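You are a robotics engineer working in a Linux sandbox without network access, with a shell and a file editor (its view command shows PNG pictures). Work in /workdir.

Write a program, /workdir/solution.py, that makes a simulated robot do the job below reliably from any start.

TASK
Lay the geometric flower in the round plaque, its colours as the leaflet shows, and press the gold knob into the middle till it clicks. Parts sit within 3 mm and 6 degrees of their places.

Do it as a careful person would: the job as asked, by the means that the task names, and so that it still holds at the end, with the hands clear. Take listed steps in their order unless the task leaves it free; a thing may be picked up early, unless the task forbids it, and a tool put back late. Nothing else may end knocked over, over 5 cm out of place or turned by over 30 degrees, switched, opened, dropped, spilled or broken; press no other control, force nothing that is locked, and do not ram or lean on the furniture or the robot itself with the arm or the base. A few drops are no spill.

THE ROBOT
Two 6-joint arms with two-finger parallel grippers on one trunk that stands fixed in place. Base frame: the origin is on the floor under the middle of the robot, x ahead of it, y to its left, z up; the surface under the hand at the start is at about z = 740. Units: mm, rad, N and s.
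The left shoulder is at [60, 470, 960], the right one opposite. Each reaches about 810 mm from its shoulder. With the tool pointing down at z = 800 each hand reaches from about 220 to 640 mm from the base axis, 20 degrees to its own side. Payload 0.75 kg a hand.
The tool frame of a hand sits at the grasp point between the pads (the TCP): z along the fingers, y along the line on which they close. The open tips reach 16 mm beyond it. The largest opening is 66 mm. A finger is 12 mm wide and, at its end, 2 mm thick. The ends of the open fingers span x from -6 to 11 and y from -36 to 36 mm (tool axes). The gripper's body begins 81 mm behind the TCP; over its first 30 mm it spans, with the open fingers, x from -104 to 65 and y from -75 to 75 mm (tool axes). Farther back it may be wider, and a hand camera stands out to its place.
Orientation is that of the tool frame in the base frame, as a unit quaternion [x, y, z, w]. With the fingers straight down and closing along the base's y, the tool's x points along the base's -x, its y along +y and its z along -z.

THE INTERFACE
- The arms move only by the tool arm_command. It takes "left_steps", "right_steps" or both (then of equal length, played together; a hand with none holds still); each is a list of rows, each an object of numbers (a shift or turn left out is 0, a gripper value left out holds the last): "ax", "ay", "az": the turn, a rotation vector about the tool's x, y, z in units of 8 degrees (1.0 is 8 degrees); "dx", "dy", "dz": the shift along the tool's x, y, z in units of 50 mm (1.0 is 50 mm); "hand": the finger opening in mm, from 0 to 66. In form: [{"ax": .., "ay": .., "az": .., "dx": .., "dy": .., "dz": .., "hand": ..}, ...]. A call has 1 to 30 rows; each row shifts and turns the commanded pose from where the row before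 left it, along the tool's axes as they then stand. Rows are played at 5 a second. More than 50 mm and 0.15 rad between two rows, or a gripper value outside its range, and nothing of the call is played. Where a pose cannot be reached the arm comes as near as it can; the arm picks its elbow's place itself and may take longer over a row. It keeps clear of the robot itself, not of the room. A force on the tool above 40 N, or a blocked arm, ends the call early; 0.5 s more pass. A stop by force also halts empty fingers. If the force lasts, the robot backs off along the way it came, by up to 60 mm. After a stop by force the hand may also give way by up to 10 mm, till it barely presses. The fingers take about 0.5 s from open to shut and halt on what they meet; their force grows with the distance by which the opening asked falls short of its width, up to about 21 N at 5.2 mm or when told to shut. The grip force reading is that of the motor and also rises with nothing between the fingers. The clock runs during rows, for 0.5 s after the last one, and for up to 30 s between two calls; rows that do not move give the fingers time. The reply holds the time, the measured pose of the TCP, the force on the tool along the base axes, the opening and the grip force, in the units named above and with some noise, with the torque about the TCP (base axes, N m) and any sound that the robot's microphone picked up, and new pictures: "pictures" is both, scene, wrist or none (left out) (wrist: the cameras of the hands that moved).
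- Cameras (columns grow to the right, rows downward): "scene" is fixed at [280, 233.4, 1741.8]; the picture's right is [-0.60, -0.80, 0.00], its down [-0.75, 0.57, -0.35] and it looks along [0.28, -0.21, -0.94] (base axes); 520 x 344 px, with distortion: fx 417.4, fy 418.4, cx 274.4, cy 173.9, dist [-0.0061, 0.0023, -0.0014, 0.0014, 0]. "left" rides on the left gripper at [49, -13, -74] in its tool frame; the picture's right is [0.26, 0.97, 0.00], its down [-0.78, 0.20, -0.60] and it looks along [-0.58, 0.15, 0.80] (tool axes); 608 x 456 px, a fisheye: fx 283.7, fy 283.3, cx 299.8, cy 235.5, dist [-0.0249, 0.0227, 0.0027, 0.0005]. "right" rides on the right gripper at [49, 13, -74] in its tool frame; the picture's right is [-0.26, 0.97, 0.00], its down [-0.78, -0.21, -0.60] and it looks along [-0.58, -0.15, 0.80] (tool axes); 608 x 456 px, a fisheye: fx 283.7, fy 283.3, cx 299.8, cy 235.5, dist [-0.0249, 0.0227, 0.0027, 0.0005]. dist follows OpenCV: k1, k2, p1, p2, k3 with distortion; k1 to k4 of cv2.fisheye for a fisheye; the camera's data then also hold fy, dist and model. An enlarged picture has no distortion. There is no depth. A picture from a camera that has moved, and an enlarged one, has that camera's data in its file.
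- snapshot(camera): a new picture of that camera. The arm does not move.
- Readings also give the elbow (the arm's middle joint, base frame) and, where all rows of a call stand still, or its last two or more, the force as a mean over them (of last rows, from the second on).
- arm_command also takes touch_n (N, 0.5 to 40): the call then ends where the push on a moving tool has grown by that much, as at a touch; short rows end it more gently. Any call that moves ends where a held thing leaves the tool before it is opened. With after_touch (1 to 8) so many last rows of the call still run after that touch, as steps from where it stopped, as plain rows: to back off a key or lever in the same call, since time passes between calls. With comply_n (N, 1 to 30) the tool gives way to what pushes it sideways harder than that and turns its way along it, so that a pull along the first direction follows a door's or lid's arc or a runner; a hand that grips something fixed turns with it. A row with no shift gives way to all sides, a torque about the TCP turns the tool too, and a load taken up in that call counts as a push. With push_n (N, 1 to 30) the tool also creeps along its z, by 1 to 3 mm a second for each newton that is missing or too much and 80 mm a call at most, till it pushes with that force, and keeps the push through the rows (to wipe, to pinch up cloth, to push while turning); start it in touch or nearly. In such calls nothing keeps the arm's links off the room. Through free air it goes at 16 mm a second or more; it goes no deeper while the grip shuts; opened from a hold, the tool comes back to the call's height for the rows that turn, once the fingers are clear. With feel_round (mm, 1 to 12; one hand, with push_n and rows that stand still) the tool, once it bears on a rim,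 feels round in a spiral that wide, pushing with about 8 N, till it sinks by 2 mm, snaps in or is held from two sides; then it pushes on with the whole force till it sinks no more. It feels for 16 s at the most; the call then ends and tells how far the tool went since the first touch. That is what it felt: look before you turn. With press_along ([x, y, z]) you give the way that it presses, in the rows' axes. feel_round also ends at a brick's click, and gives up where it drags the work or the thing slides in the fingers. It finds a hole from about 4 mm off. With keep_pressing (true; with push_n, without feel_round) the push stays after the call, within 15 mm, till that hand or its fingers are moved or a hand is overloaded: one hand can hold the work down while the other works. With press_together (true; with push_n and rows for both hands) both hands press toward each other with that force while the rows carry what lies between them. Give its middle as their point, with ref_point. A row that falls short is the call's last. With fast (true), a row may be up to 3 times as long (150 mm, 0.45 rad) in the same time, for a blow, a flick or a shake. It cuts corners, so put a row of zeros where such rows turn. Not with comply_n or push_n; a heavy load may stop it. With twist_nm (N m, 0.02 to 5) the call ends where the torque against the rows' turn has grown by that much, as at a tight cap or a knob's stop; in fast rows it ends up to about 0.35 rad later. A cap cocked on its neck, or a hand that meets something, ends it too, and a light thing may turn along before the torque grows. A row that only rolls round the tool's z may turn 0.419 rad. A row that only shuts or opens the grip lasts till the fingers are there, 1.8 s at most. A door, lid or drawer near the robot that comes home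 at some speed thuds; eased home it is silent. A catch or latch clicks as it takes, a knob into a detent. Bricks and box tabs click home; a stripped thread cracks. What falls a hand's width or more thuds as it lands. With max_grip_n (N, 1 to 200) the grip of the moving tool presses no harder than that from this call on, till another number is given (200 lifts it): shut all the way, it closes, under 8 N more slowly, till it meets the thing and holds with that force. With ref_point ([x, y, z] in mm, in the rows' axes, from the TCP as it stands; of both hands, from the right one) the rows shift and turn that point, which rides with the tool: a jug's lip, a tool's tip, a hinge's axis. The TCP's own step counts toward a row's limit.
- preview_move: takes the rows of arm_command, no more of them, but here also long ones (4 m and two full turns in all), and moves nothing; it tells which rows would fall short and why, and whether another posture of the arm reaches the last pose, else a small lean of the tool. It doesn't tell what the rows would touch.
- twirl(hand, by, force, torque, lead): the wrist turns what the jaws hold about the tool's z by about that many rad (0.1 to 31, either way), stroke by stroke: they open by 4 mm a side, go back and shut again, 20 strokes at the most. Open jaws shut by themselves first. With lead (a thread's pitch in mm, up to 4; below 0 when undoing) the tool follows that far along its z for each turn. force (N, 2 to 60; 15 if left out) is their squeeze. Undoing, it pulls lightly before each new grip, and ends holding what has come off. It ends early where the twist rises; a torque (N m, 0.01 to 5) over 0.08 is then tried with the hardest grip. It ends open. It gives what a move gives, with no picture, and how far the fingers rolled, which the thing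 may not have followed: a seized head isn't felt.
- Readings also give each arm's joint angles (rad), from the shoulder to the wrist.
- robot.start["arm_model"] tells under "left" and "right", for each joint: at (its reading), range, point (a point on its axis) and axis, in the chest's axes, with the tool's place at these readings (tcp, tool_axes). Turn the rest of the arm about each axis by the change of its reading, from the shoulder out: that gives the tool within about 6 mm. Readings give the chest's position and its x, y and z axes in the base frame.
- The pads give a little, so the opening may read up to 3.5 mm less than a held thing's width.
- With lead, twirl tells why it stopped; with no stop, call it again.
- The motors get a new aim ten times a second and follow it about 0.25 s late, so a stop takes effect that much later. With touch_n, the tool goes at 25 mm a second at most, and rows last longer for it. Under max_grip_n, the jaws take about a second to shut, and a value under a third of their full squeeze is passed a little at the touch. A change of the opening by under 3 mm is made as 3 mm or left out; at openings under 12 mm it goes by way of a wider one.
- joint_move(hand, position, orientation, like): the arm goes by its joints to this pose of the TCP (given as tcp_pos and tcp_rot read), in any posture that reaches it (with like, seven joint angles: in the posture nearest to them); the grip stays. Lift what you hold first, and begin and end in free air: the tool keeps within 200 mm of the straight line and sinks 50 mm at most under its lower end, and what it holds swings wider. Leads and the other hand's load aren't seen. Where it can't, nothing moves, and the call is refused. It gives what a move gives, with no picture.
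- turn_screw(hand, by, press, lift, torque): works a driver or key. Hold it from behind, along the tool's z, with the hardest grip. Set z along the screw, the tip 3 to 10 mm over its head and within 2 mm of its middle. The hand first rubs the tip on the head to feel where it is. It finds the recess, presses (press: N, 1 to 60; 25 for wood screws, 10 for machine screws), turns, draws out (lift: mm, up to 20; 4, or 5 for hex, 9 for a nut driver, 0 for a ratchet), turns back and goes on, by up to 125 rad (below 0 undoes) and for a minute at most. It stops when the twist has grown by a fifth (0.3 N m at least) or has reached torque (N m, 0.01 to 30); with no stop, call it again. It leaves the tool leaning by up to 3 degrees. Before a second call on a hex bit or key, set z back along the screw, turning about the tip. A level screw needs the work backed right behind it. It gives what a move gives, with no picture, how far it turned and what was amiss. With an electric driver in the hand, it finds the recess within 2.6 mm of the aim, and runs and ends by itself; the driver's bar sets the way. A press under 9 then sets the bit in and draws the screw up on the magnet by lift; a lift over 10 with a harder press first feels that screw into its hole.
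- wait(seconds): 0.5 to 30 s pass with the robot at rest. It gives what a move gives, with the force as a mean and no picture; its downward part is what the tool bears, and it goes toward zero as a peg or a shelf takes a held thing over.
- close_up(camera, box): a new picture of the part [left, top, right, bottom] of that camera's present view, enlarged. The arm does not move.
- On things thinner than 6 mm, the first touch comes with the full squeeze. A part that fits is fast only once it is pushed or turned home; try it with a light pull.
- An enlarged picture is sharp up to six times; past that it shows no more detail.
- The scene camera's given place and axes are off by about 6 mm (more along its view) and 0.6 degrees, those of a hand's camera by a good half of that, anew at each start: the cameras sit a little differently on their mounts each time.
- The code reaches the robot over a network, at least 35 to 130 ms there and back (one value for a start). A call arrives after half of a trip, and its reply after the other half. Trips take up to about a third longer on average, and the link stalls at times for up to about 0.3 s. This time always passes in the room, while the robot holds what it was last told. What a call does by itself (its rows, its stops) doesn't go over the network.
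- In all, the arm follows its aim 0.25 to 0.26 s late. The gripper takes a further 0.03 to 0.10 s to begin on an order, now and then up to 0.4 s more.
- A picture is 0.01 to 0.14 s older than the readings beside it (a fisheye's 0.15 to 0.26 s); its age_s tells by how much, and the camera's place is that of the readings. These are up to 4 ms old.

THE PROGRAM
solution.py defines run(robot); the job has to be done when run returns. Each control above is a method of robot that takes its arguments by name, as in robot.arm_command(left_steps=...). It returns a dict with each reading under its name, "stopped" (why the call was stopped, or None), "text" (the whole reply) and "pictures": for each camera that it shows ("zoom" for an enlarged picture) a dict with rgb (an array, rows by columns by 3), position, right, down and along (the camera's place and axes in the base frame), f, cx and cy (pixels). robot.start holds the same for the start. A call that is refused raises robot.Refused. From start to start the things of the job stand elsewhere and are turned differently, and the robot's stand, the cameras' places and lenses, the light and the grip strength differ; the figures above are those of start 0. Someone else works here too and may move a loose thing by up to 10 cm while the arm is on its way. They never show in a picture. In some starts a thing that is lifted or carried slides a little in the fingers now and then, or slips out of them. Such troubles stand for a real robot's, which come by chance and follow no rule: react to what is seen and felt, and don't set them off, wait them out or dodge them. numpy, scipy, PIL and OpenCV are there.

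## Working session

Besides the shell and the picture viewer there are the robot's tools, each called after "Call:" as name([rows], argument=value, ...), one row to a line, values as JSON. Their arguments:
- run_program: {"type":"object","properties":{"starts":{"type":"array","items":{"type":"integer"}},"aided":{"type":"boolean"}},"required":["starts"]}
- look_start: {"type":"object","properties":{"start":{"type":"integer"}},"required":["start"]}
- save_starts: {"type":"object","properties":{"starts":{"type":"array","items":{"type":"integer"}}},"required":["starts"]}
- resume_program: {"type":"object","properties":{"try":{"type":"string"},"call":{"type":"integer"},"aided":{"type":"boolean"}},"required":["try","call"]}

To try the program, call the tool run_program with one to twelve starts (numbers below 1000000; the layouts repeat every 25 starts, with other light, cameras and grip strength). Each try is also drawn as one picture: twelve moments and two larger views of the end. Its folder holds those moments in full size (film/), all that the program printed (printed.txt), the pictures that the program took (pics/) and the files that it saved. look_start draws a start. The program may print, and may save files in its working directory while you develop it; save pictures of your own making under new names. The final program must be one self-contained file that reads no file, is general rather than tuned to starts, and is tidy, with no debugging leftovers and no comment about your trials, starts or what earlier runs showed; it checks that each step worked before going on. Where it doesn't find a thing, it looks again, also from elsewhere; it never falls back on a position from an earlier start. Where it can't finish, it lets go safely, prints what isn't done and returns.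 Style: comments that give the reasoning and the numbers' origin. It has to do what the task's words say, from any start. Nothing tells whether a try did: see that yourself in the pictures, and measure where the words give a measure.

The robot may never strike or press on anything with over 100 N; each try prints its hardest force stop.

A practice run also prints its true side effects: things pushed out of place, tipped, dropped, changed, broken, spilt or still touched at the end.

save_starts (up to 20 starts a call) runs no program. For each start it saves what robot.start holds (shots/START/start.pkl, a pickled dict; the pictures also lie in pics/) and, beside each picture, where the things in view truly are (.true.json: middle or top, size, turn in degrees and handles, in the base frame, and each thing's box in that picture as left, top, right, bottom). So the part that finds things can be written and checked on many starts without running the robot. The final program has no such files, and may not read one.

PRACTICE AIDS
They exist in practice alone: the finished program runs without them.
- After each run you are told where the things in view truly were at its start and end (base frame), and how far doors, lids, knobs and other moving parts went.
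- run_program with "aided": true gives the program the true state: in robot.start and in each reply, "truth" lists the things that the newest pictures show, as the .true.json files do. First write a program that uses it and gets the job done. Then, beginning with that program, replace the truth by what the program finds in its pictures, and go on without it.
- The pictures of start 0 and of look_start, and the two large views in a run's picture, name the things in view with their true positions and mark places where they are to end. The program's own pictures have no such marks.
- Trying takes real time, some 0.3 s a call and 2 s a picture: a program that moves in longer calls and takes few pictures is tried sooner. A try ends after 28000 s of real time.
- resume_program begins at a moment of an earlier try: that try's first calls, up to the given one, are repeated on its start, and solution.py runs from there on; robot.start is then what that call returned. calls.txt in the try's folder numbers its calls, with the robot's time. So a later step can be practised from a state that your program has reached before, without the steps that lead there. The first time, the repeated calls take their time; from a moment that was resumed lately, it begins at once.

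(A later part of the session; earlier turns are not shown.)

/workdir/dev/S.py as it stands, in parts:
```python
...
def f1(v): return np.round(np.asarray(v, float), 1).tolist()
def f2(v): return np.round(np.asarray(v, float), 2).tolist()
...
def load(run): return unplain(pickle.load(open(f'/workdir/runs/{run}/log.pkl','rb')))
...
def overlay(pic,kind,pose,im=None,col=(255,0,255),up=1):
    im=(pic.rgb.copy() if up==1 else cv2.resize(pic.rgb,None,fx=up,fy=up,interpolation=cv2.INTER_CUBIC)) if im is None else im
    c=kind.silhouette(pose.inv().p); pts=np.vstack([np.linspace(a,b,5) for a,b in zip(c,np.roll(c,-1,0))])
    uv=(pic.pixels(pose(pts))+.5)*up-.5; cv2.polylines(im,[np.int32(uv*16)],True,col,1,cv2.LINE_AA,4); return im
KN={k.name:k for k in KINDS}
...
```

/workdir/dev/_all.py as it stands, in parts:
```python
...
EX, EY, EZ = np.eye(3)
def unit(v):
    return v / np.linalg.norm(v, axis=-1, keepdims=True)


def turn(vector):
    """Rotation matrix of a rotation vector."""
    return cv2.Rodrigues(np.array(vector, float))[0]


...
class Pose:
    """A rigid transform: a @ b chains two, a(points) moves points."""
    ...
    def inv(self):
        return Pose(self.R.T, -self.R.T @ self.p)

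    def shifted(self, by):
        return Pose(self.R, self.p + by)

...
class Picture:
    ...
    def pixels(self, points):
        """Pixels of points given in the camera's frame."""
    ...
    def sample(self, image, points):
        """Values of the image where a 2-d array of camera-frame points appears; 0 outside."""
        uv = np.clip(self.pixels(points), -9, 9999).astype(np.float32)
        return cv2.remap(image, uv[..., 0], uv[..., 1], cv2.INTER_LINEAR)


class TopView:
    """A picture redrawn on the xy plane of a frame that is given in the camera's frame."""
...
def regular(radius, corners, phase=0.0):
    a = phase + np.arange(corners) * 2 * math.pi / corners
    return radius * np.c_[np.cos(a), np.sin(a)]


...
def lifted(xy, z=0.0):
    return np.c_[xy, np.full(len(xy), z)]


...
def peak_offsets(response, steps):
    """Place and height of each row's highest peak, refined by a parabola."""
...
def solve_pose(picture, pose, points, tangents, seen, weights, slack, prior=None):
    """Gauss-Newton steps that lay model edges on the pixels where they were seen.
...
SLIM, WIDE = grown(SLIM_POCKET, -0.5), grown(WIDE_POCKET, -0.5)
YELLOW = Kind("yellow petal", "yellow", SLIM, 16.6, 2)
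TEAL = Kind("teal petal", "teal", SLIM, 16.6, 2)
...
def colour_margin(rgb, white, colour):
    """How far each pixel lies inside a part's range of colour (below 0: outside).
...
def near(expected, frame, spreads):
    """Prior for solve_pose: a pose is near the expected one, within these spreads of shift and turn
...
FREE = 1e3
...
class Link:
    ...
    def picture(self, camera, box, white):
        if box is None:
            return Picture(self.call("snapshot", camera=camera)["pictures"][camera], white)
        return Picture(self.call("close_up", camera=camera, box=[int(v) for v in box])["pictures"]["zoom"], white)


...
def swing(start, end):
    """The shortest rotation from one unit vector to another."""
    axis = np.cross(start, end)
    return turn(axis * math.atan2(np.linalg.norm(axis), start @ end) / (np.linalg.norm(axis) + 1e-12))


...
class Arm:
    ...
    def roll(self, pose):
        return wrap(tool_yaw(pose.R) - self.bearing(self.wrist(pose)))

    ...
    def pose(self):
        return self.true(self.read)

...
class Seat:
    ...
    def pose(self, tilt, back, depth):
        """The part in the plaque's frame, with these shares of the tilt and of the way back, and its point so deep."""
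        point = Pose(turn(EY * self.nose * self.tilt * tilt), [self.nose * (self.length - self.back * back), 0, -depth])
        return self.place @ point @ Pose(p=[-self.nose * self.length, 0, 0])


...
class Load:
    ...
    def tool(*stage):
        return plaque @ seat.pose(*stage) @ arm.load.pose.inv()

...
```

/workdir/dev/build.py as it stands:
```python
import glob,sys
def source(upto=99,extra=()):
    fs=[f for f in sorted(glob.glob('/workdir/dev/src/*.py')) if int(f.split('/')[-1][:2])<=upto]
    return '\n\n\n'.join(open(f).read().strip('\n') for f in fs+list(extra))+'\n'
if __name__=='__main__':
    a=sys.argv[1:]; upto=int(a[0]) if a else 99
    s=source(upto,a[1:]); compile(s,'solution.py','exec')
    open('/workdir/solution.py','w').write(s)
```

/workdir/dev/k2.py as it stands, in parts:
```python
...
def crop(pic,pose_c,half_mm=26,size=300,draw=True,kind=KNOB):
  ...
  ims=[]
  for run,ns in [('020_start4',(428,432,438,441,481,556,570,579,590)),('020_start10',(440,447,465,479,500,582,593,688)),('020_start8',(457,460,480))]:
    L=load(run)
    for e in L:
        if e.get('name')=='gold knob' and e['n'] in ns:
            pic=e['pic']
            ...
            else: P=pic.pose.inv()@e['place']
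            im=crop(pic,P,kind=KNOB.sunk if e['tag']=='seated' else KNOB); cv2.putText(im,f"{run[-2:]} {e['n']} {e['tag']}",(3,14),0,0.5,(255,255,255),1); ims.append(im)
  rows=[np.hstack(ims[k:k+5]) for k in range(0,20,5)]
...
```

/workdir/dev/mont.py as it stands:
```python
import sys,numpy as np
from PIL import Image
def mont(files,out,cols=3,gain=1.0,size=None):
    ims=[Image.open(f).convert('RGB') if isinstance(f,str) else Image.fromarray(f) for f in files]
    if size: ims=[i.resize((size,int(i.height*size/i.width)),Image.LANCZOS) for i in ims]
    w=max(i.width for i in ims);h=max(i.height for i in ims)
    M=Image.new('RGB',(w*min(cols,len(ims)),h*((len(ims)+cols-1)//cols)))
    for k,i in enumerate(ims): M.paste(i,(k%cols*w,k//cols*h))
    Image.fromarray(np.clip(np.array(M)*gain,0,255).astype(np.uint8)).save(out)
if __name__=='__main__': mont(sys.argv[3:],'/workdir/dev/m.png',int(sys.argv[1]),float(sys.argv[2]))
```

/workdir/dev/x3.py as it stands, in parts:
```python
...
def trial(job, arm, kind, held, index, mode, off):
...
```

View /workdir/dev/m.png

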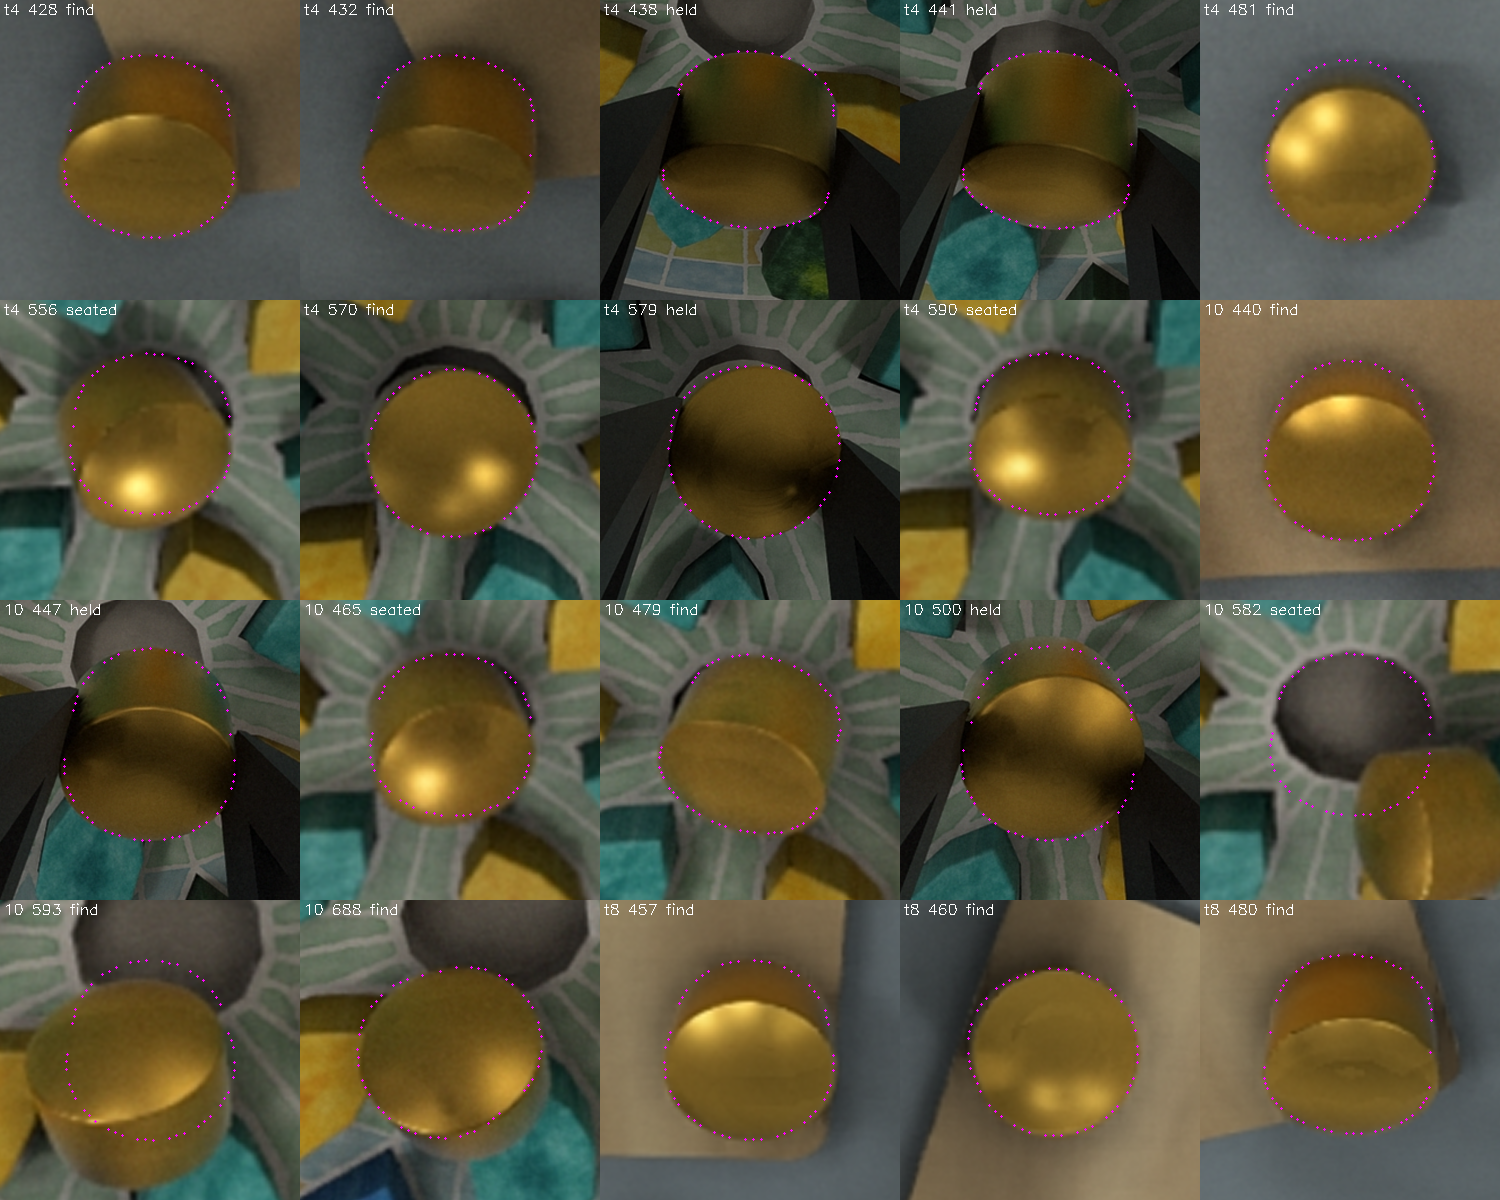

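```bash
cd /workdir/dev; cat > k3.py <<'E'
from S import *
from k2 import crop
ims=[]
for run,ns in [('020_start4',(441,493,545)),('020_start10',(447,490,)),('020_start8',(489,))]:
    L=load(run)
    for e in L:
        if e.get('name')=='gold knob' and e['n'] in ns:
            pic=e['pic']; P=pic.pose.inv()@pic.tool@e['held']
            im=crop(pic,P,half_mm=20,size=500,draw=False); im=np.uint8(255*(im/255.)**0.6); cv2.putText(im,f"{run[-2:]} {e['n']} {e['tag']}",(3,14),0,0.5,(255,255,255),1); ims.append(im)
Image.fromarray(np.vstack([np.hstack(ims[:3]),np.hstack(ims[3:])])).save('m.png')
E
python3 k3.py
```

```text
(no output)
```

View /workdir/dev/m.png

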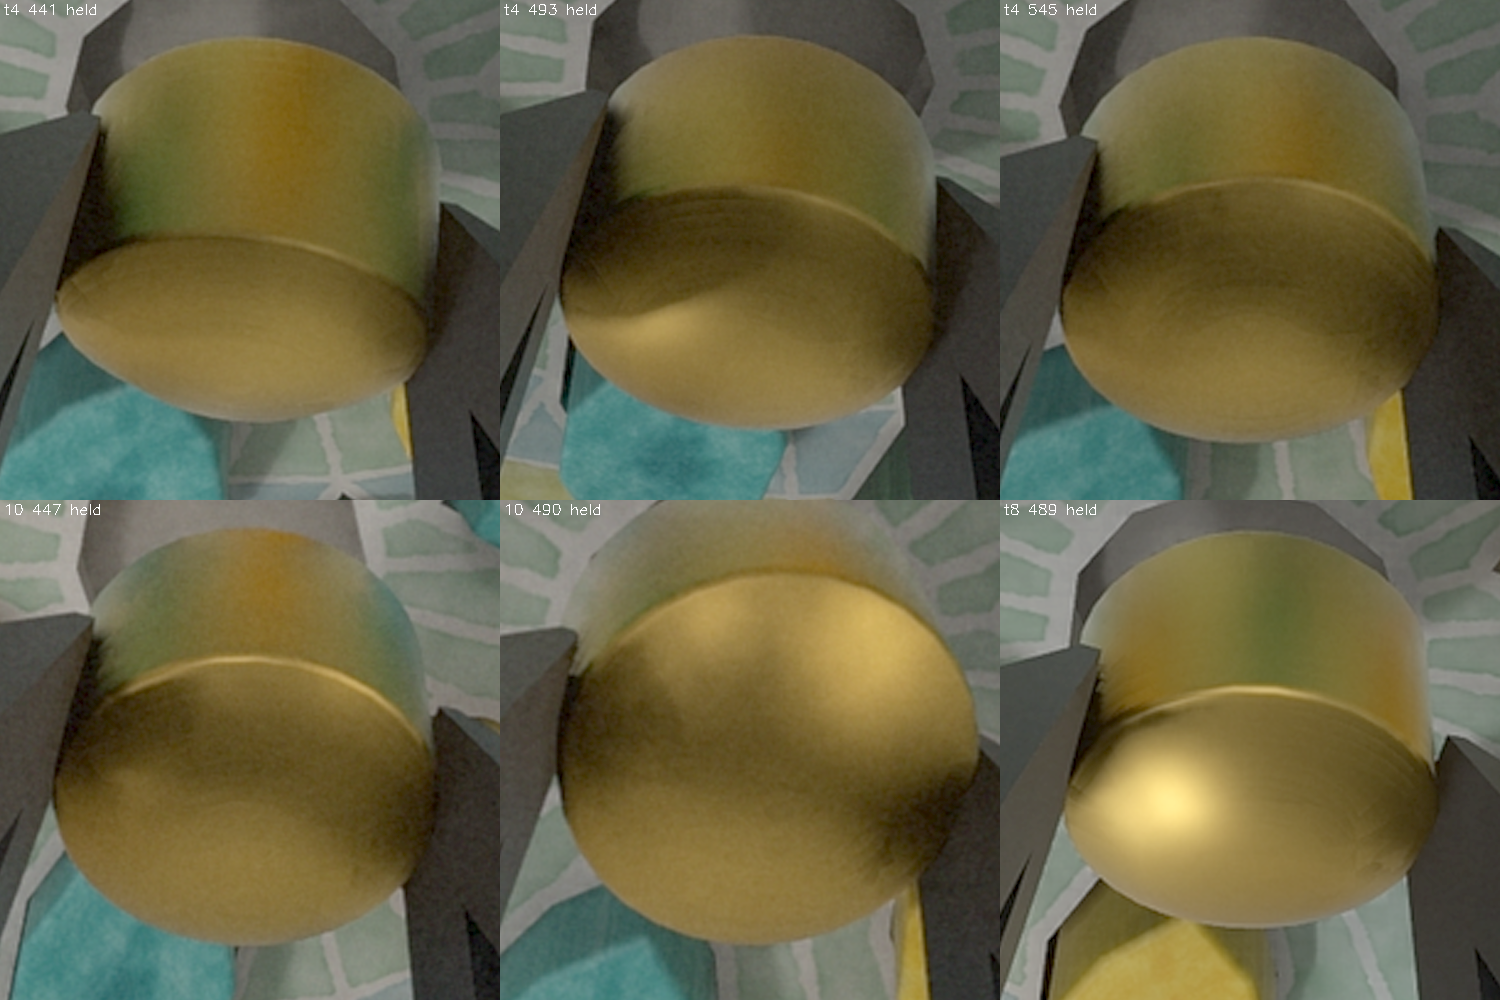

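```bash
cd /workdir/dev; grep -v "stops so far" ../runs/020_start3/notes.txt | grep -n "PLAN\|TROUBLE\|STOPPED\|PUT\|TEXT" | cut -c1-200 | head -40; cat > k4.py <<'E'
from S import *
L=load('020_start3')
ims=[]
for e in L:
    if e['tag']=='find' and e['best'] is None:
        print(e['n'],e['name'],f1(e['rough'].p),end=' | ')
        if len(ims)<5 or e['name']!='yellow petal' and len(ims)<6:
            pic=e['pic']; im=overlay(pic,KN[e['name']],pic.pose.inv()@e['rough']); cv2.putText(im,str(e['n']),(3,14),0,0.5,(255,255,255),1); ims.append(im)
Image.fromarray(np.vstack([np.hstack(ims[:3]),np.hstack(ims[3:6])])).save('m.png')
E
python3 k4.py
```

```text
53:94 PLAN yellow petal pocket 4 direct True lengthwise False [0.0, -0.14] cost 0.1 opening 41.0
77:121 PLAN yellow petal pocket 0 direct True lengthwise False [0.0, 0.0] cost 0.0 opening 41.0
101:147 PLAN yellow petal pocket 2 direct True lengthwise False [0.0, 0.28] cost 0.5 opening 41.0
107:155 STOPPED stopped in row 5 (left hand): the held thing left the tool; the commanded pose is now the measured one
108:155 TROUBLE stopped in row 5 (left hand): the held thing left the tool; the commanded pose is now the measured one
121:165 TROUBLE a yellow petal is not where it was seen
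134:176 TROUBLE a yellow petal is not where it was seen
147:189 TROUBLE a yellow petal is not where it was seen
160:202 TROUBLE a yellow petal is not where it was seen
173:213 TROUBLE a yellow petal is not where it was seen
186:242 TROUBLE a yellow petal is not where it was seen
199:269 TROUBLE a yellow petal is not where it was seen
212:299 TROUBLE a yellow petal is not where it was seen
225:328 TROUBLE a yellow petal is not where it was seen
238:341 TROUBLE a yellow petal is not where it was seen
251:370 TROUBLE a yellow petal is not where it was seen
264:399 TROUBLE a yellow petal is not where it was seen
277:428 TROUBLE a yellow petal is not where it was seen
290:457 TROUBLE a yellow petal is not where it was seen
303:486 TROUBLE a yellow petal is not where it was seen
316:515 TROUBLE a yellow petal is not where it was seen
329:542 TROUBLE a yellow petal is not where it was seen
342:571 TROUBLE a yellow petal is not where it was seen
355:600 TROUBLE a yellow petal is not where it was seen
364:627 TROUBLE a yellow petal is not where it was seen
377:656 TROUBLE a yellow petal is not where it was seen
390:685 TROUBLE a yellow petal is not where it was seen
403:714 TROUBLE a yellow petal is not where it was seen
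416:743 TROUBLE a yellow petal is not where it was seen
429:770 TROUBLE a yellow petal is not where it was seen
442:799 PLAN yellow petal pocket 2 direct False lengthwise True [3.14, -0.77] cost 7.8 opening 66.0
447:806 PUT DOWN [405.0, 245.0, 740.0]
448:807 STOPPED stopped in row 4 (left hand): the held thing left the tool; the commanded pose is now the measured one
449:807 TROUBLE stopped in row 4 (left hand): the held thing left the tool; the commanded pose is now the measured one
456:833 PLAN yellow petal pocket 2 direct True lengthwise False [0.0, -0.07] cost 1.5 opening 41.0
483:861 TROUBLE a teal petal is not where it was seen
491:872 PLAN teal petal pocket 5 direct True lengthwise False [0.0, -0.14] cost 0.1 opening 41.0
514:897 PLAN teal petal pocket 3 direct True lengthwise False [0.0, 0.0] cost 0.0 opening 41.0
545:925 PLAN teal petal pocket 1 direct True lengthwise False [0.0, -0.07] cost 0.0 opening 41.0
574:952 PLAN blue petal pocket 6 direct True lengthwise False [0.0, -0.28] cost 0.2 opening 51.9
165 yellow petal [409.4, 28.0, 745.7] | 176 yellow petal [603.8, 166.0, 745.7] | 189 yellow petal [366.2, -52.4, 745.7] | 202 yellow petal [409.4, 28.0, 745.7] | 213 yellow petal [603.8, 166.0, 745.7] | 242 yellow petal [409.4, 28.0, 745.7] | 269 yellow petal [605.0, 167.2, 745.7] | 299 yellow petal [409.4, 28.0, 745.7] | 328 yellow petal [603.8, 166.0, 745.7] | 341 yellow petal [366.2, -52.4, 745.7] | 370 yellow petal [366.2, -52.4, 745.7] | 399 yellow petal [366.2, -52.4, 745.7] | 428 yellow petal [409.4, 28.0, 745.7] | 457 yellow petal [603.8, 166.0, 745.7] | 486 yellow petal [408.2, 24.4, 745.7] | 515 yellow petal [603.8, 166.0, 745.7] | 542 yellow petal [409.4, 28.0, 745.7] | 571 yellow petal [366.2, -52.4, 745.7] | 600 yellow petal [603.8, 166.0, 745.7] | 627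 yellow petal [409.4, 28.0, 745.7] | 656 yellow petal [603.8, 166.0, 745.7] | 685 yellow petal [366.2, -52.4, 745.7] | 714 yellow petal [409.4, 28.0, 745.7] | 743 yellow petal [605.0, 167.2, 745.7] | 770 yellow petal [409.4, 28.0, 745.7] | 861 teal petal [485.0, 248.0, 745.7] | 
```

View /workdir/dev/m.png

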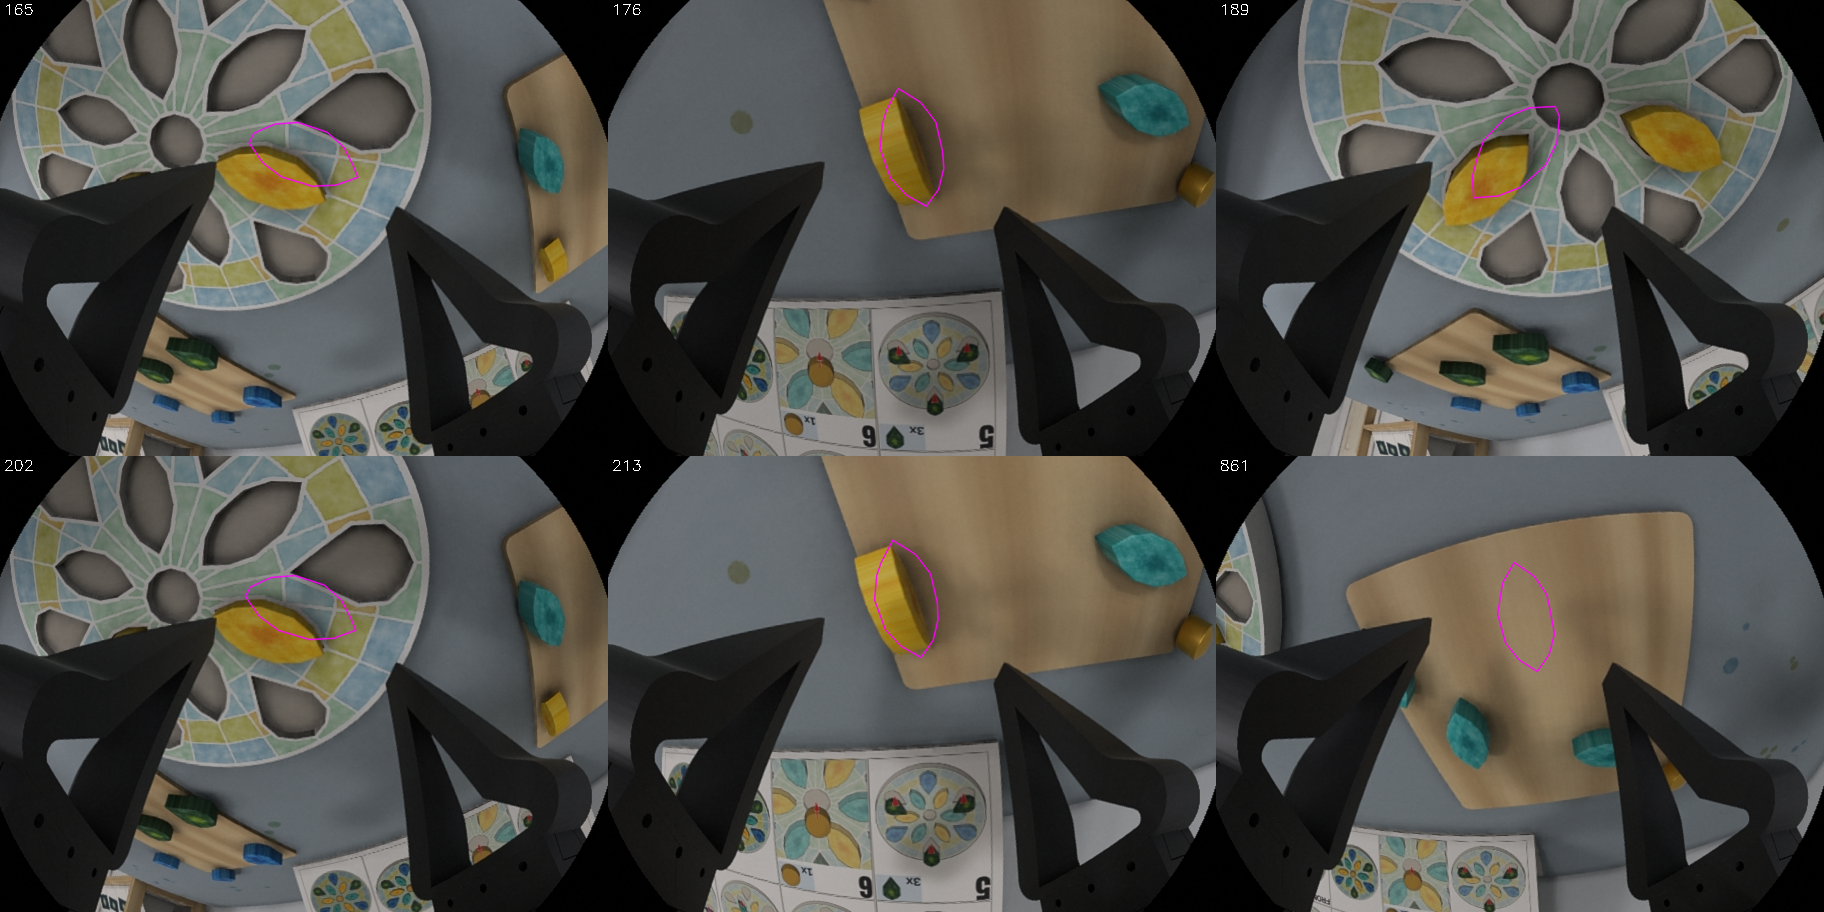

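```bash
cd /workdir/dev; sed -n '95,135p' ../runs/020_start3/notes.txt | cut -c1-170; ls ../runs/020_start3 ../runs/020_start3/pics | head -30
```

```text
140 level [0.7, 1.1, -7.4] [0.3, 0.1, 0.4] [-2.9, 4.5, 4.7]
145 plaque 0 529 [-0.5, 0.2, -0.6] [-0.0, -0.0, -0.0]
145 seated yellow petal [0.0, -0.7, -1.9] 0.9 0.99 aside 0.7
145 DRAW [361.8, -15.5, 762.0] 31.1 goal [362.0, -15.0, 762.0] 29.9
147    fits ([-0.1, -0.1, -0.5], [1.2, 0.6, -0.1], 0.98) 1.0
147 find yellow petal [591.7, 164.7, 744.0] [0.0, 0.0, 90.9] 1.0
147 PLAN yellow petal pocket 2 direct True lengthwise False [0.0, 0.28] cost 0.5 opening 41.0
150    fits ([-0.2, 0.8, 0.6], [4.1, -0.7, 0.5], 0.92) 0.82
150 find yellow petal [589.7, 166.1, 745.3] [4.1, -0.7, 90.2] 0.92
152 pick err [-1.9, 0.7, -2.8]
153 pick err [1.1, -0.2, 2.9]
154 width 23.9
155 STOPPED stopped in row 5 (left hand): the held thing left the tool; the commanded pose is now the measured one
155 TROUBLE stopped in row 5 (left hand): the held thing left the tool; the commanded pose is now the measured one
158 scene plaque 734 [362.3, -15.2, 762.1] [-0.0, 0.0, 31.0]
158 seated yellow petal [-4.4, -4.7, 5.3] -0.2 0.93 aside 0.1
158 seated yellow petal [0.2, 0.4, -0.6] -0.8 0.86 aside 0.8
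162 DRAW [362.3, -15.2, 762.0] 31.0 goal [362.0, -15.0, 762.0] 29.9
165    fits ([0.0, 0.0, 0.0], [0.0, 0.0, 0.0], 0.0) 0.0
165 find yellow petal [415.3, 30.0, 746.1] [0.0, -1.2, 33.5] 0.0
165    fits ([7.6, -2.5, -13.7], [12.5, 15.6, -1.6], 0.0) 0.0
165 find yellow petal [411.6, 33.7, 756.7] [0.0, -0.0, 17.7] 0.0
165    fits ([0.4, -0.1, 3.8], [-11.0, -5.6, 1.6], 0.74) 0.54
165 find yellow petal [408.2, 9.0, 754.5] [-11.0, -5.6, 33.8] 0.74
165    fits ([0.4, -0.1, 3.8], [-11.0, -5.5, 1.6], 0.74) 0.54
165 find yellow petal [408.3, 9.0, 754.5] [-11.0, -5.5, 33.8] 0.74
165 TROUBLE a yellow petal is not where it was seen
169 scene plaque 734 [362.3, -15.2, 762.0] [-0.0, 0.0, 31.0]
169 seated yellow petal [-4.5, -4.8, 5.4] -0.3 0.93 aside 0.1
169 seated yellow petal [-0.1, 0.5, -0.9] -0.8 0.86 aside 0.8
173 DRAW [362.3, -15.2, 762.0] 31.0 goal [362.0, -15.0, 762.0] 29.9
176    fits ([-4.6, -0.8, 5.2], [-16.9, -2.0, -7.2], 0.34) 0.15
176 find yellow petal [605.2, 154.4, 740.9] [-17.0, -2.0, -4.5] 0.34
176    fits ([-4.5, -1.0, 5.7], [-12.3, -9.3, -0.5], 0.32) 0.14
176 find yellow petal [605.0, 155.1, 741.3] [-12.4, -9.3, -0.9] 0.32
176    fits ([5.1, -2.1, -3.7], [-15.3, -16.1, 3.0], 0.33) 0.17
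176 find yellow petal [611.2, 153.4, 736.7] [-15.4, -16.1, 2.1] 0.33
176    fits ([2.3, 5.8, 0.1], [35.4, -15.7, 5.0], 0.32) 0.15
176 find yellow petal [610.1, 162.5, 738.3] [35.4, -15.7, 5.1] 0.32
176 TROUBLE a yellow petal is not where it was seen
182 scene plaque 735 [362.3, -15.2, 762.0] [-0.0, 0.0, 31.0]
../runs/020_start3:
calls.txt
film
film.png
log.pkl
notes.txt
pics
printed.txt
solution.py

../runs/020_start3/pics:
000_left.json
000_left.png
000_right.json
000_right.png
000_scene.json
000_scene.png
006_scene.json
006_scene.png
007_zoom.json
007_zoom.png
008_scene.json
008_scene.png
009_zoom.json
009_zoom.png
010_zoom.json
010_zoom.png
011_zoom.json
011_zoom.png
012_zoom.json
```

```bash
cd /workdir/dev; cp ../solution.py sol020.py; sed -n 172,180p ../runs/020_start3/calls.txt | cut -c1-150; cat > ../solution.py <<'E'
import numpy as np
def run(robot):
    print([k for k in robot.start])
    r = robot.snapshot(camera="left")
    print([t for t in r.get("truth", []) if "yellow" in t["name"]])
    robot.close_up(camera="left", box=[215, 70, 365, 220])
    robot.arm_command(left_steps=[{"dy": -0.3}] * 4 + [{"dx": 0}] * 3)
    robot.snapshot(camera="left")
    robot.close_up(camera="left", box=[300, 50, 500, 250])
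    robot.arm_command(left_steps=[{"dy": 0.3}] * 8 + [{"dx": 0}] * 3)
    robot.snapshot(camera="left")
    robot.close_up(camera="left", box=[90, 70, 290, 270])
E
```

```text
172 269.0 s close_up
173 269.3 s close_up
174 271.6 s arm_command
175 274.6 s arm_command
176 274.6 s snapshot
177 276.2 s arm_command
178 277.2 s arm_command
179 278.8 s arm_command
180 282.1 s arm_command
```

Call:
resume_program(try="020_start3", call=176, aided=true)

```text
start 3: the program ran to its end; ended at 280 s after 8 calls; force stops 0; side effects: none; picture: runs/021_start3/film.png
truly, at the start (base frame, mm): round plaque middle [558.0, -5.0, 751.0], turned -90.0 degrees; yellow petal middle [463.0, 347.0, 754.0], turned -38.0 degrees; teal petal middle [478.0, 255.0, 754.0], turned -5.0 degrees; yellow petal middle [533.0, 342.0, 754.0], turned 108.0 degrees; teal petal middle [488.0, 165.0, 754.0], turned 14.0 degrees; yellow petal middle [583.0, 173.0, 754.0], turned -88.0 degrees; teal petal middle [586.0, 295.0, 754.0], turned -105.0 degrees; blue petal middle [669.0, -324.0, 753.0], turned 149.0 degrees; green petal middle [433.0, -377.0, 752.0], turned 98.0 degrees; blue petal middle [621.0, -190.0, 754.0], turned -158.0 degrees; green petal middle [496.0, -265.0, 754.0], turned 18.0 degrees; blue petal middle [582.0, -378.0, 752.0], turned 68.0 degrees; green petal middle [494.0, -172.0, 754.0], turned 22.0 degrees; gold knob middle [644.0, 362.0, 755.0], turned -53.0 degrees; wide petal board middle [548.0, -265.0, 743.0], turned -90.0 degrees; slim petal board middle [548.0, 255.0, 743.0], turned -90.0 degrees
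truly, at the end (base frame, mm): round plaque middle [355.0, -9.0, 751.0], turned -89.0 degrees; yellow petal middle [356.0, -62.0, 764.0], turned 91.0 degrees; teal petal middle [478.0, 255.0, 754.0], turned -5.0 degrees; yellow petal middle [399.0, 18.0, 765.0], turned 32.0 degrees; teal petal middle [488.0, 165.0, 754.0], turned 14.0 degrees; yellow petal middle [596.0, 168.0, 758.0], turned -175.0 degrees; teal petal middle [586.0, 295.0, 754.0], turned -105.0 degrees; blue petal middle [669.0, -324.0, 753.0], turned 149.0 degrees; green petal middle [433.0, -377.0, 752.0], turned 98.0 degrees; blue petal middle [621.0, -190.0, 754.0], turned -158.0 degrees; green petal middle [496.0, -265.0, 754.0], turned 18.0 degrees; blue petal middle [582.0, -378.0, 752.0], turned 68.0 degrees; green petal middle [494.0, -172.0, 754.0], turned 22.0 degrees; gold knob middle [644.0, 362.0, 755.0], turned -53.0 degrees; slim petal board middle [548.0, 255.0, 743.0], turned -90.0 degrees; flower leaflet middle [814.0, -4.0, 873.0], turned -95.0 degrees
['stopped', 'text', 'time_s', 'left_tcp_pos', 'left_tcp_rot', 'left_contact_force', 'left_wrist_torque', 'left_width', 'left_grip_force', 'left_joint angles', 'left_elbow', 'right_tcp_pos', 'right_tcp_rot', 'right_contact_force', 'right_wrist_torque', 'right_width', 'right_grip_force', 'right_joint angles', 'right_elbow', 'chest position', 'chest axes', 'taken', 'truth', 'pictures', 'arm_model']
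[{'name': 'yellow petal', 'centre': [356.0, -62.0, 764.0], 'size': [56.0, 25.0, 17.0], 'yaw': 91.0, 'tilt': 0, 'foot_top_z': [756.0, 773.0]}, {'name': 'yellow petal', 'centre': [399.0, 18.0, 765.0], 'size': [56.0, 25.0, 17.0], 'yaw': 32.0, 'tilt': 0, 'foot_top_z': [756.0, 773.0]}, {'name': 'yellow petal', 'centre': [596.0, 168.0, 758.0], 'size': [56.0, 25.0, 17.0], 'yaw': -175.0, 'tilt': 90, 'foot_top_z': [746.0, 771.0]}]
```

```bash
cd /workdir/dev; ls ../runs/021_start3/pics; python3 mont.py 3 1.0 ../runs/021_start3/pics/*zoom.png
```

```text
208_left.json
208_left.png
209_left.json
209_left.png
210_zoom.json
210_zoom.png
212_left.json
212_left.png
213_zoom.json
213_zoom.png
215_left.json
215_left.png
216_zoom.json
216_zoom.png
```

View /workdir/dev/m.png

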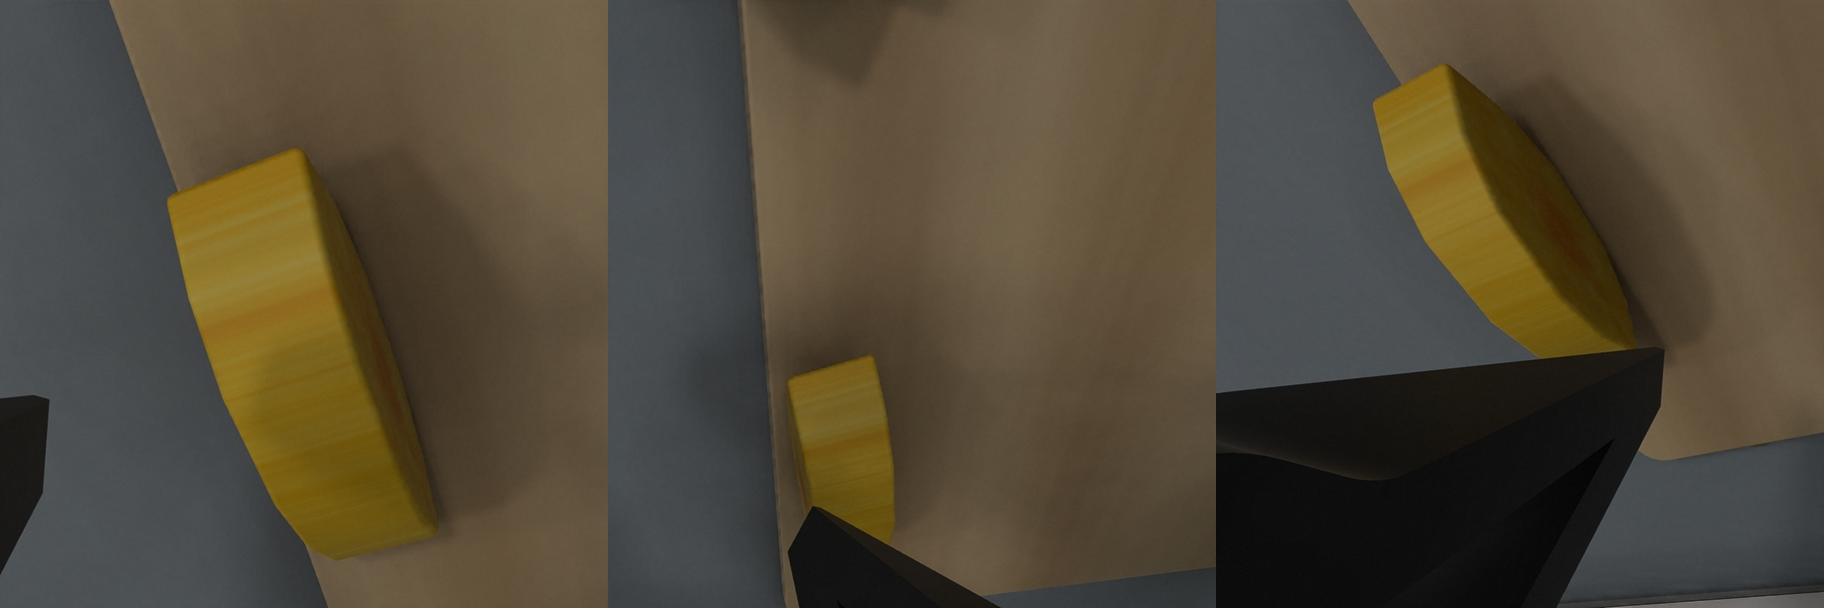

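```bash
cd /workdir/dev; cat src/30_plaque.py | sed -n 1,75p
```

```text
def peak_offsets(response, steps):
    """Place and height of each row's highest peak, refined by a parabola."""
    rows = np.arange(len(response))
    k = np.clip(response.argmax(1), 1, len(steps) - 2)
    a, b, c = (response[rows, k + d] for d in (-1, 0, 1))
    fine = np.clip(0.5 * (a - c) / np.minimum(a - 2 * b + c, -1e-9), -1, 1)
    return steps[k] + fine * (steps[1] - steps[0]), b, k


def solve_pose(picture, pose, points, tangents, seen, weights, slack, prior=None):
    """Gauss-Newton steps that lay model edges on the pixels where they were seen.

    Misses are reckoned in mm at the thing and count less and less beyond slack. prior(pose) gives
    further rows (jacobian, residual) for a shift and a turn about the pose's origin.
    """
    for _ in range(4):
        x = pose(points)
        uv = picture.pixels(x)
        t = picture.pixels(x + 0.1 * tangents @ pose.R.T) - uv
        n = np.c_[t[:, 1], -t[:, 0]] / (np.linalg.norm(t, axis=1, keepdims=True) + 1e-9)
        g = np.stack([((picture.pixels(x + 0.01 * e) - uv) * n).sum(1) * 100 for e in np.eye(3)], 1)
        scale = np.linalg.norm(g, axis=1) + 1e-9
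        miss = ((seen - uv) * n).sum(1) / scale
        jac = np.c_[g, np.cross(x - pose.p, g)] / scale[:, None]
        w = weights / (1 + (miss / slack) ** 2) ** 2
        h = jac.T @ (jac * w[:, None]) + np.diag([1e-3] * 3 + [1.0] * 3)
        b = jac.T @ (w * miss)
        if prior:
            pj, pr = prior(pose)
            h, b = h + pj.T @ pj, b + pj.T @ pr
        step = np.linalg.solve(h, b)
        pose = Pose(turn(step[3:]) @ pose.R, pose.p + step[:3])
    return pose, miss


def plaque_edges():
    """Sample points with tangents: pocket rims (dark to white), then the middles of grout lines."""
    rims, lines = [], []
    for outline, place in POCKETS:
        corners = place(lifted(outline))
        for a, b in zip(corners, np.roll(corners, -1, 0)):
            rims += [(p, unit(b - a)) for p in along_edge(a, b, 3.5, 1.8)]
    for k in range(24):
        ray = level(k * SIXTH / 4)
        spans = {0: [(84, 96), (103, 117)], 2: [(26, 52)]}.get(k % 4, [(62, 75), (82, 96), (103, 117)])
        for start, end in spans:
            lines += [(p, ray) for p in along_edge(ray * start, ray * end, 4, 0)]
    for k in range(6):
        for radius, degrees in ((78.5, (7, 10, 13)), (99.45, (3, 6, 9, 12)), (55.1, (20, 24))):
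            for a in k * SIXTH + np.radians(np.r_[degrees, -np.array(degrees)]):
                lines.append((radius * level(a), level(a + math.pi / 2)))
    both = np.array(rims + lines)
    return both[:, 0], both[:, 1], np.arange(len(both)) >= len(rims)


PLAQUE_POINTS, PLAQUE_TANGENTS, IS_GROUT = plaque_edges()


def fit_plaque(picture, pose, reaches=(4, 2.5, 1.5, 0.8, 0.6), prior=None):
    """Pose of the plaque's top in the camera's frame, and the number of edge points that agree.

    White grout is bright in all three channels and every tile is dark in one, so the darkest
    channel shows the lines best.
    """
    white = picture.rgb.min(2).astype(np.float32)
    normals = np.cross(PLAQUE_TANGENTS, EZ)
    pitch, pad = 0.15, 10
    for reach in reaches:
        steps = pitch * np.arange(-int(reach / pitch) - pad, int(reach / pitch) + pad + 1)
        profile = picture.sample(white, pose(PLAQUE_POINTS[:, None] + normals[:, None] * steps[:, None]))
        profile = cv2.GaussianBlur(profile, (13, 1), 1.7)

        def at(k):
            return profile[:, pad + k:profile.shape[1] - pad + k]
```

```bash
cd /workdir/dev; cat > kn.py <<'E'
from S import *
from k2 import crop
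G=dict(R=13.85,rim=16.6,top=21.0)
RING=lifted(regular(1.0,48))
def knob_edges(eye,foot=True):
    R,rim,top=G['R'],G['rim'],G['top']
    rho=(R*R+(top-rim)**2)/(2*(top-rim))
    ahead,up=RING@eye,eye[2]-top+rho
    slope=np.minimum(math.asin(R/rho),np.arctan2(ahead,up)+np.arccos(rho/np.hypot(ahead,up)))[:,None]
    points=rho*(RING*np.sin(slope)+EZ*(np.cos(slope)-1))+EZ*top
    tangents=unit(np.roll(points,-1,0)-np.roll(points,1,0))
    facing=(ahead>14+0.5*np.linalg.norm(eye[:2]))&foot
    return np.vstack([points,14*RING[facing]]),np.vstack([tangents,np.cross(EZ,RING[facing])])
def search_knob(picture,pose,leans,reach,foot=True,pitch=0.35):
    middle=pose(EZ*G['rim']); facing=Pose(swing(EZ,unit(middle)),middle)
    span=np.array([-1,1])*(reach+32)
    view=TopView(picture,picture.pose.inv()@picture.pose@facing,span,span,pitch)
    soft=cv2.GaussianBlur(view.rgb,(0,0),1.2)
    gy,gx=np.gradient(np.sqrt(soft+4),axis=(0,1))
    xx,xy,yy=((a*b).sum(2) for a,b in ((gx,gx),(gx,gy),(gy,gy)))
    gold=np.clip(colour_margin(soft,picture.white,'yellow')/0.3+1,0,1)
    gold=cv2.blur(gold,(int(14/pitch),)*2)
    steps=np.arange(-int(reach/pitch),int(reach/pitch)+1)
    shifts=(steps[:,None]*len(xx)+steps).ravel()
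    def flat(p):
        p=p@facing.R; return (p[:,:2]/p[:,2:]*np.linalg.norm(middle)-view.corner)/pitch
    best=(-9,)
    centre=np.int32(round(-view.corner[0]/pitch)*(len(xx)+1))
    for lean in leans:
        R=turn(lean)@pose.R; trial=Pose(R,middle-R@EZ*G['rim'])
        points,tangents=knob_edges(trial.inv().p,foot)
        uv=flat(trial(points)); t=unit(flat(trial(points+0.1*tangents))-uv)
        k=(np.int32(np.round(uv))@[1,len(xx)])[:,None]+shifts
        tx,ty=t.T[:,:,None]
        a,b,c=xx.ravel()[k],xy.ravel()[k],yy.ravel()[k]
        across=np.sqrt(np.maximum(a*ty*ty-2*b*tx*ty+c*tx*tx,0)); along=np.sqrt(np.maximum(a+c-across**2,0))
        s=np.maximum(across-2*along,0); s=s/(s+0.06)
        score=(s[:48].mean(0)*0.8+0.2*(s[48:].mean(0) if len(s)>48 else s[:48].mean(0)))*gold.ravel()[centre+shifts]
        j=score.argmax()
        if score[j]>best[0]:
            best=score[j],trial.shifted(facing.R@np.r_[steps[j%len(steps)],steps[j//len(steps)],0]*pitch)
    return best
def refine(picture,pose,prior,foot=True,reaches=(1.2,0.9,0.6,0.5)):
    rgb=picture.rgb.astype(np.float32); grain=np.linalg.norm(pose.p)/picture.focal[0]; pitch,pad=max(0.1,grain/3),8
    for reach in reaches:
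        eye=pose.inv().p
        points,tangents=knob_edges(eye,foot)
        outward=unit(np.cross(tangents,eye-points))
        count=math.ceil(max(reach,1.5*grain)/pitch)+pad
        steps=pitch*np.arange(-count,count+1)
        strip=sum(picture.sample(rgb,pose((points+s*tangents)[:,None]+outward[:,None]*steps[:,None])) for s in (-.5,0,.5))
        strip=cv2.GaussianBlur(strip/3,(9,1),1.3)
        inner,outer=slice(pad-2,-pad-2),slice(pad+2,-pad+2)
        change=np.linalg.norm(strip[:,inner]-strip[:,outer],axis=2)
        offset,h,k=peak_offsets(change,steps[pad:-pad])
        good=(h>3)&(change.argmax(1)==k)
        seen=picture.pixels(pose(points+outward*offset[:,None]))
        pose,miss=solve_pose(picture,pose,points,tangents,seen,good*1.0,0.15+0.5*max(reach,grain),prior)
    return pose,float((good&(abs(miss)<max(0.3,0.7*grain))).mean()),np.sqrt(np.mean(np.minimum(miss[good]**2,0.16)))
def draw(pic,P,foot=True,size=300,half_mm=24):
    c=P([0,0,11]); uv=pic.pixels(c[None])[0]; r=half_mm*pic.focal[0]/np.linalg.norm(c)
    M=np.array([[size/2/r,0,size/2-uv[0]*size/2/r],[0,size/2/r,size/2-uv[1]*size/2/r]])
    im=cv2.warpAffine(pic.rgb,M,(size,size),flags=cv2.INTER_CUBIC); im=np.uint8(255*(im/255.)**0.7)
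    for q in pic.pixels(P(knob_edges(P.inv().p,foot)[0]))@M[:,:2].T+M[:,2]: cv2.circle(im,tuple(np.int32(q*16)),16,(255,0,255),-1,16,4)
    return im
def held(e):
    pic=e['pic']; tool=pic.pose.inv()@pic.tool; start=tool@e['expected']
    sc,P=search_knob(pic,start,[tool.R[:,1]*a for a in np.radians(np.arange(-30,31,2))],7)
    P,share,rms=refine(pic,P,near(Pose(P.R,start.p),tool.R,(FREE,1.5,6,0.01,0.2,0.1)))
    return P,sc,share,rms,tool.inv()@P
E
cat > k5.py <<'E'
from kn import *
ims=[]
for run in ['020_start4','020_start10','020_start8']:
    for e in load(run):
        if e.get('name')=='gold knob' and e['tag']=='held':
            t=time.time(); P,sc,share,rms,H=held(e); old=e['held']
            pit=lambda H: math.degrees(math.atan2(H.R[0,2],-H.R[2,2]))
            print(run[-2:],e['n'],f2(sc),f2(share),f2(rms),f1(H.p),f1(pit(H)),'| old',f1(old.p),f1(pit(old)),f2(time.time()-t))
            im=draw(e['pic'],P,size=240); cv2.putText(im,f"{run[-2:]} {e['n']}",(3,14),0,0.5,(255,255,255),1); ims.append(im)
ims=ims[1::2]; ims+= [ims[0]*0]*(-len(ims)%6)
Image.fromarray(np.vstack([np.hstack(ims[k:k+6]) for k in range(0,len(ims),6)])).save('m.png')
E
python3 k5.py
```

```text
t4 438 0.56 0.85 0.13 [4.4, 0.6, 23.2] -28.7 | old [3.0, 1.2, 25.1] -24.0 0.1
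t4 441 0.55 0.93 0.14 [4.3, 0.5, 23.4] -28.6 | old [2.9, 1.0, 25.1] -24.0 0.09
t4 452 0.54 0.93 0.11 [4.2, 0.6, 23.4] -28.6 | old [2.8, 1.0, 25.3] -24.1 0.08
t4 455 0.55 0.93 0.14 [4.3, 0.5, 23.3] -28.8 | old [2.8, 1.1, 25.2] -24.1 0.08
t4 463 0.56 0.95 0.11 [4.2, 0.6, 23.4] -28.6 | old [2.7, 0.9, 25.4] -24.1 0.08
t4 466 0.55 0.93 0.14 [4.3, 0.6, 23.2] -28.8 | old [3.0, 1.0, 24.9] -24.1 0.07
t4 490 0.69 0.9 0.11 [2.0, 0.9, 20.3] -15.5 | old [1.6, 0.4, 20.7] -13.5 0.07
t4 493 0.64 0.89 0.13 [2.2, 0.9, 20.2] -15.6 | old [1.8, 0.4, 20.4] -13.5 0.08
t4 502 0.61 0.9 0.13 [2.7, 0.6, 19.6] -20.8 | old [3.4, 0.4, 18.6] -23.0 0.07
t4 505 0.6 0.9 0.14 [2.8, 0.6, 19.5] -20.9 | old [3.4, -0.1, 18.4] -22.8 0.08/workdir/dev/kn.py:9: RuntimeWarning: invalid value encountered in arccos
  slope=np.minimum(math.asin(R/rho),np.arctan2(ahead,up)+np.arccos(rho/np.hypot(ahead,up)))[:,None]
/workdir/dev/kn.py:33: RuntimeWarning: invalid value encountered in cast
  k=(np.int32(np.round(uv))@[1,len(xx)])[:,None]+shifts
Traceback (most recent call last):
  File "/workdir/dev/k5.py", line 6, in <module>
    t=time.time(); P,sc,share,rms,H=held(e); old=e['held']
                                    ~~~~^^^
  File "/workdir/dev/kn.py", line 68, in held
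    sc,P=search_knob(pic,start,[tool.R[:,1]*a for a in np.radians(np.arange(-30,31,2))],7)
         ~~~~~~~~~~~^^^^^^^^^^^^^^^^^^^^^^^^^^^^^^^^^^^^^^^^^^^^^^^^^^^^^^^^^^^^^^^^^^^^^^
  File "/workdir/dev/kn.py", line 35, in search_knob
    a,b,c=xx.ravel()[k],xy.ravel()[k],yy.ravel()[k]
          ~~~~~~~~~~^^^
IndexError: index -481036341632 is out of bounds for axis 0 with size 49729
```

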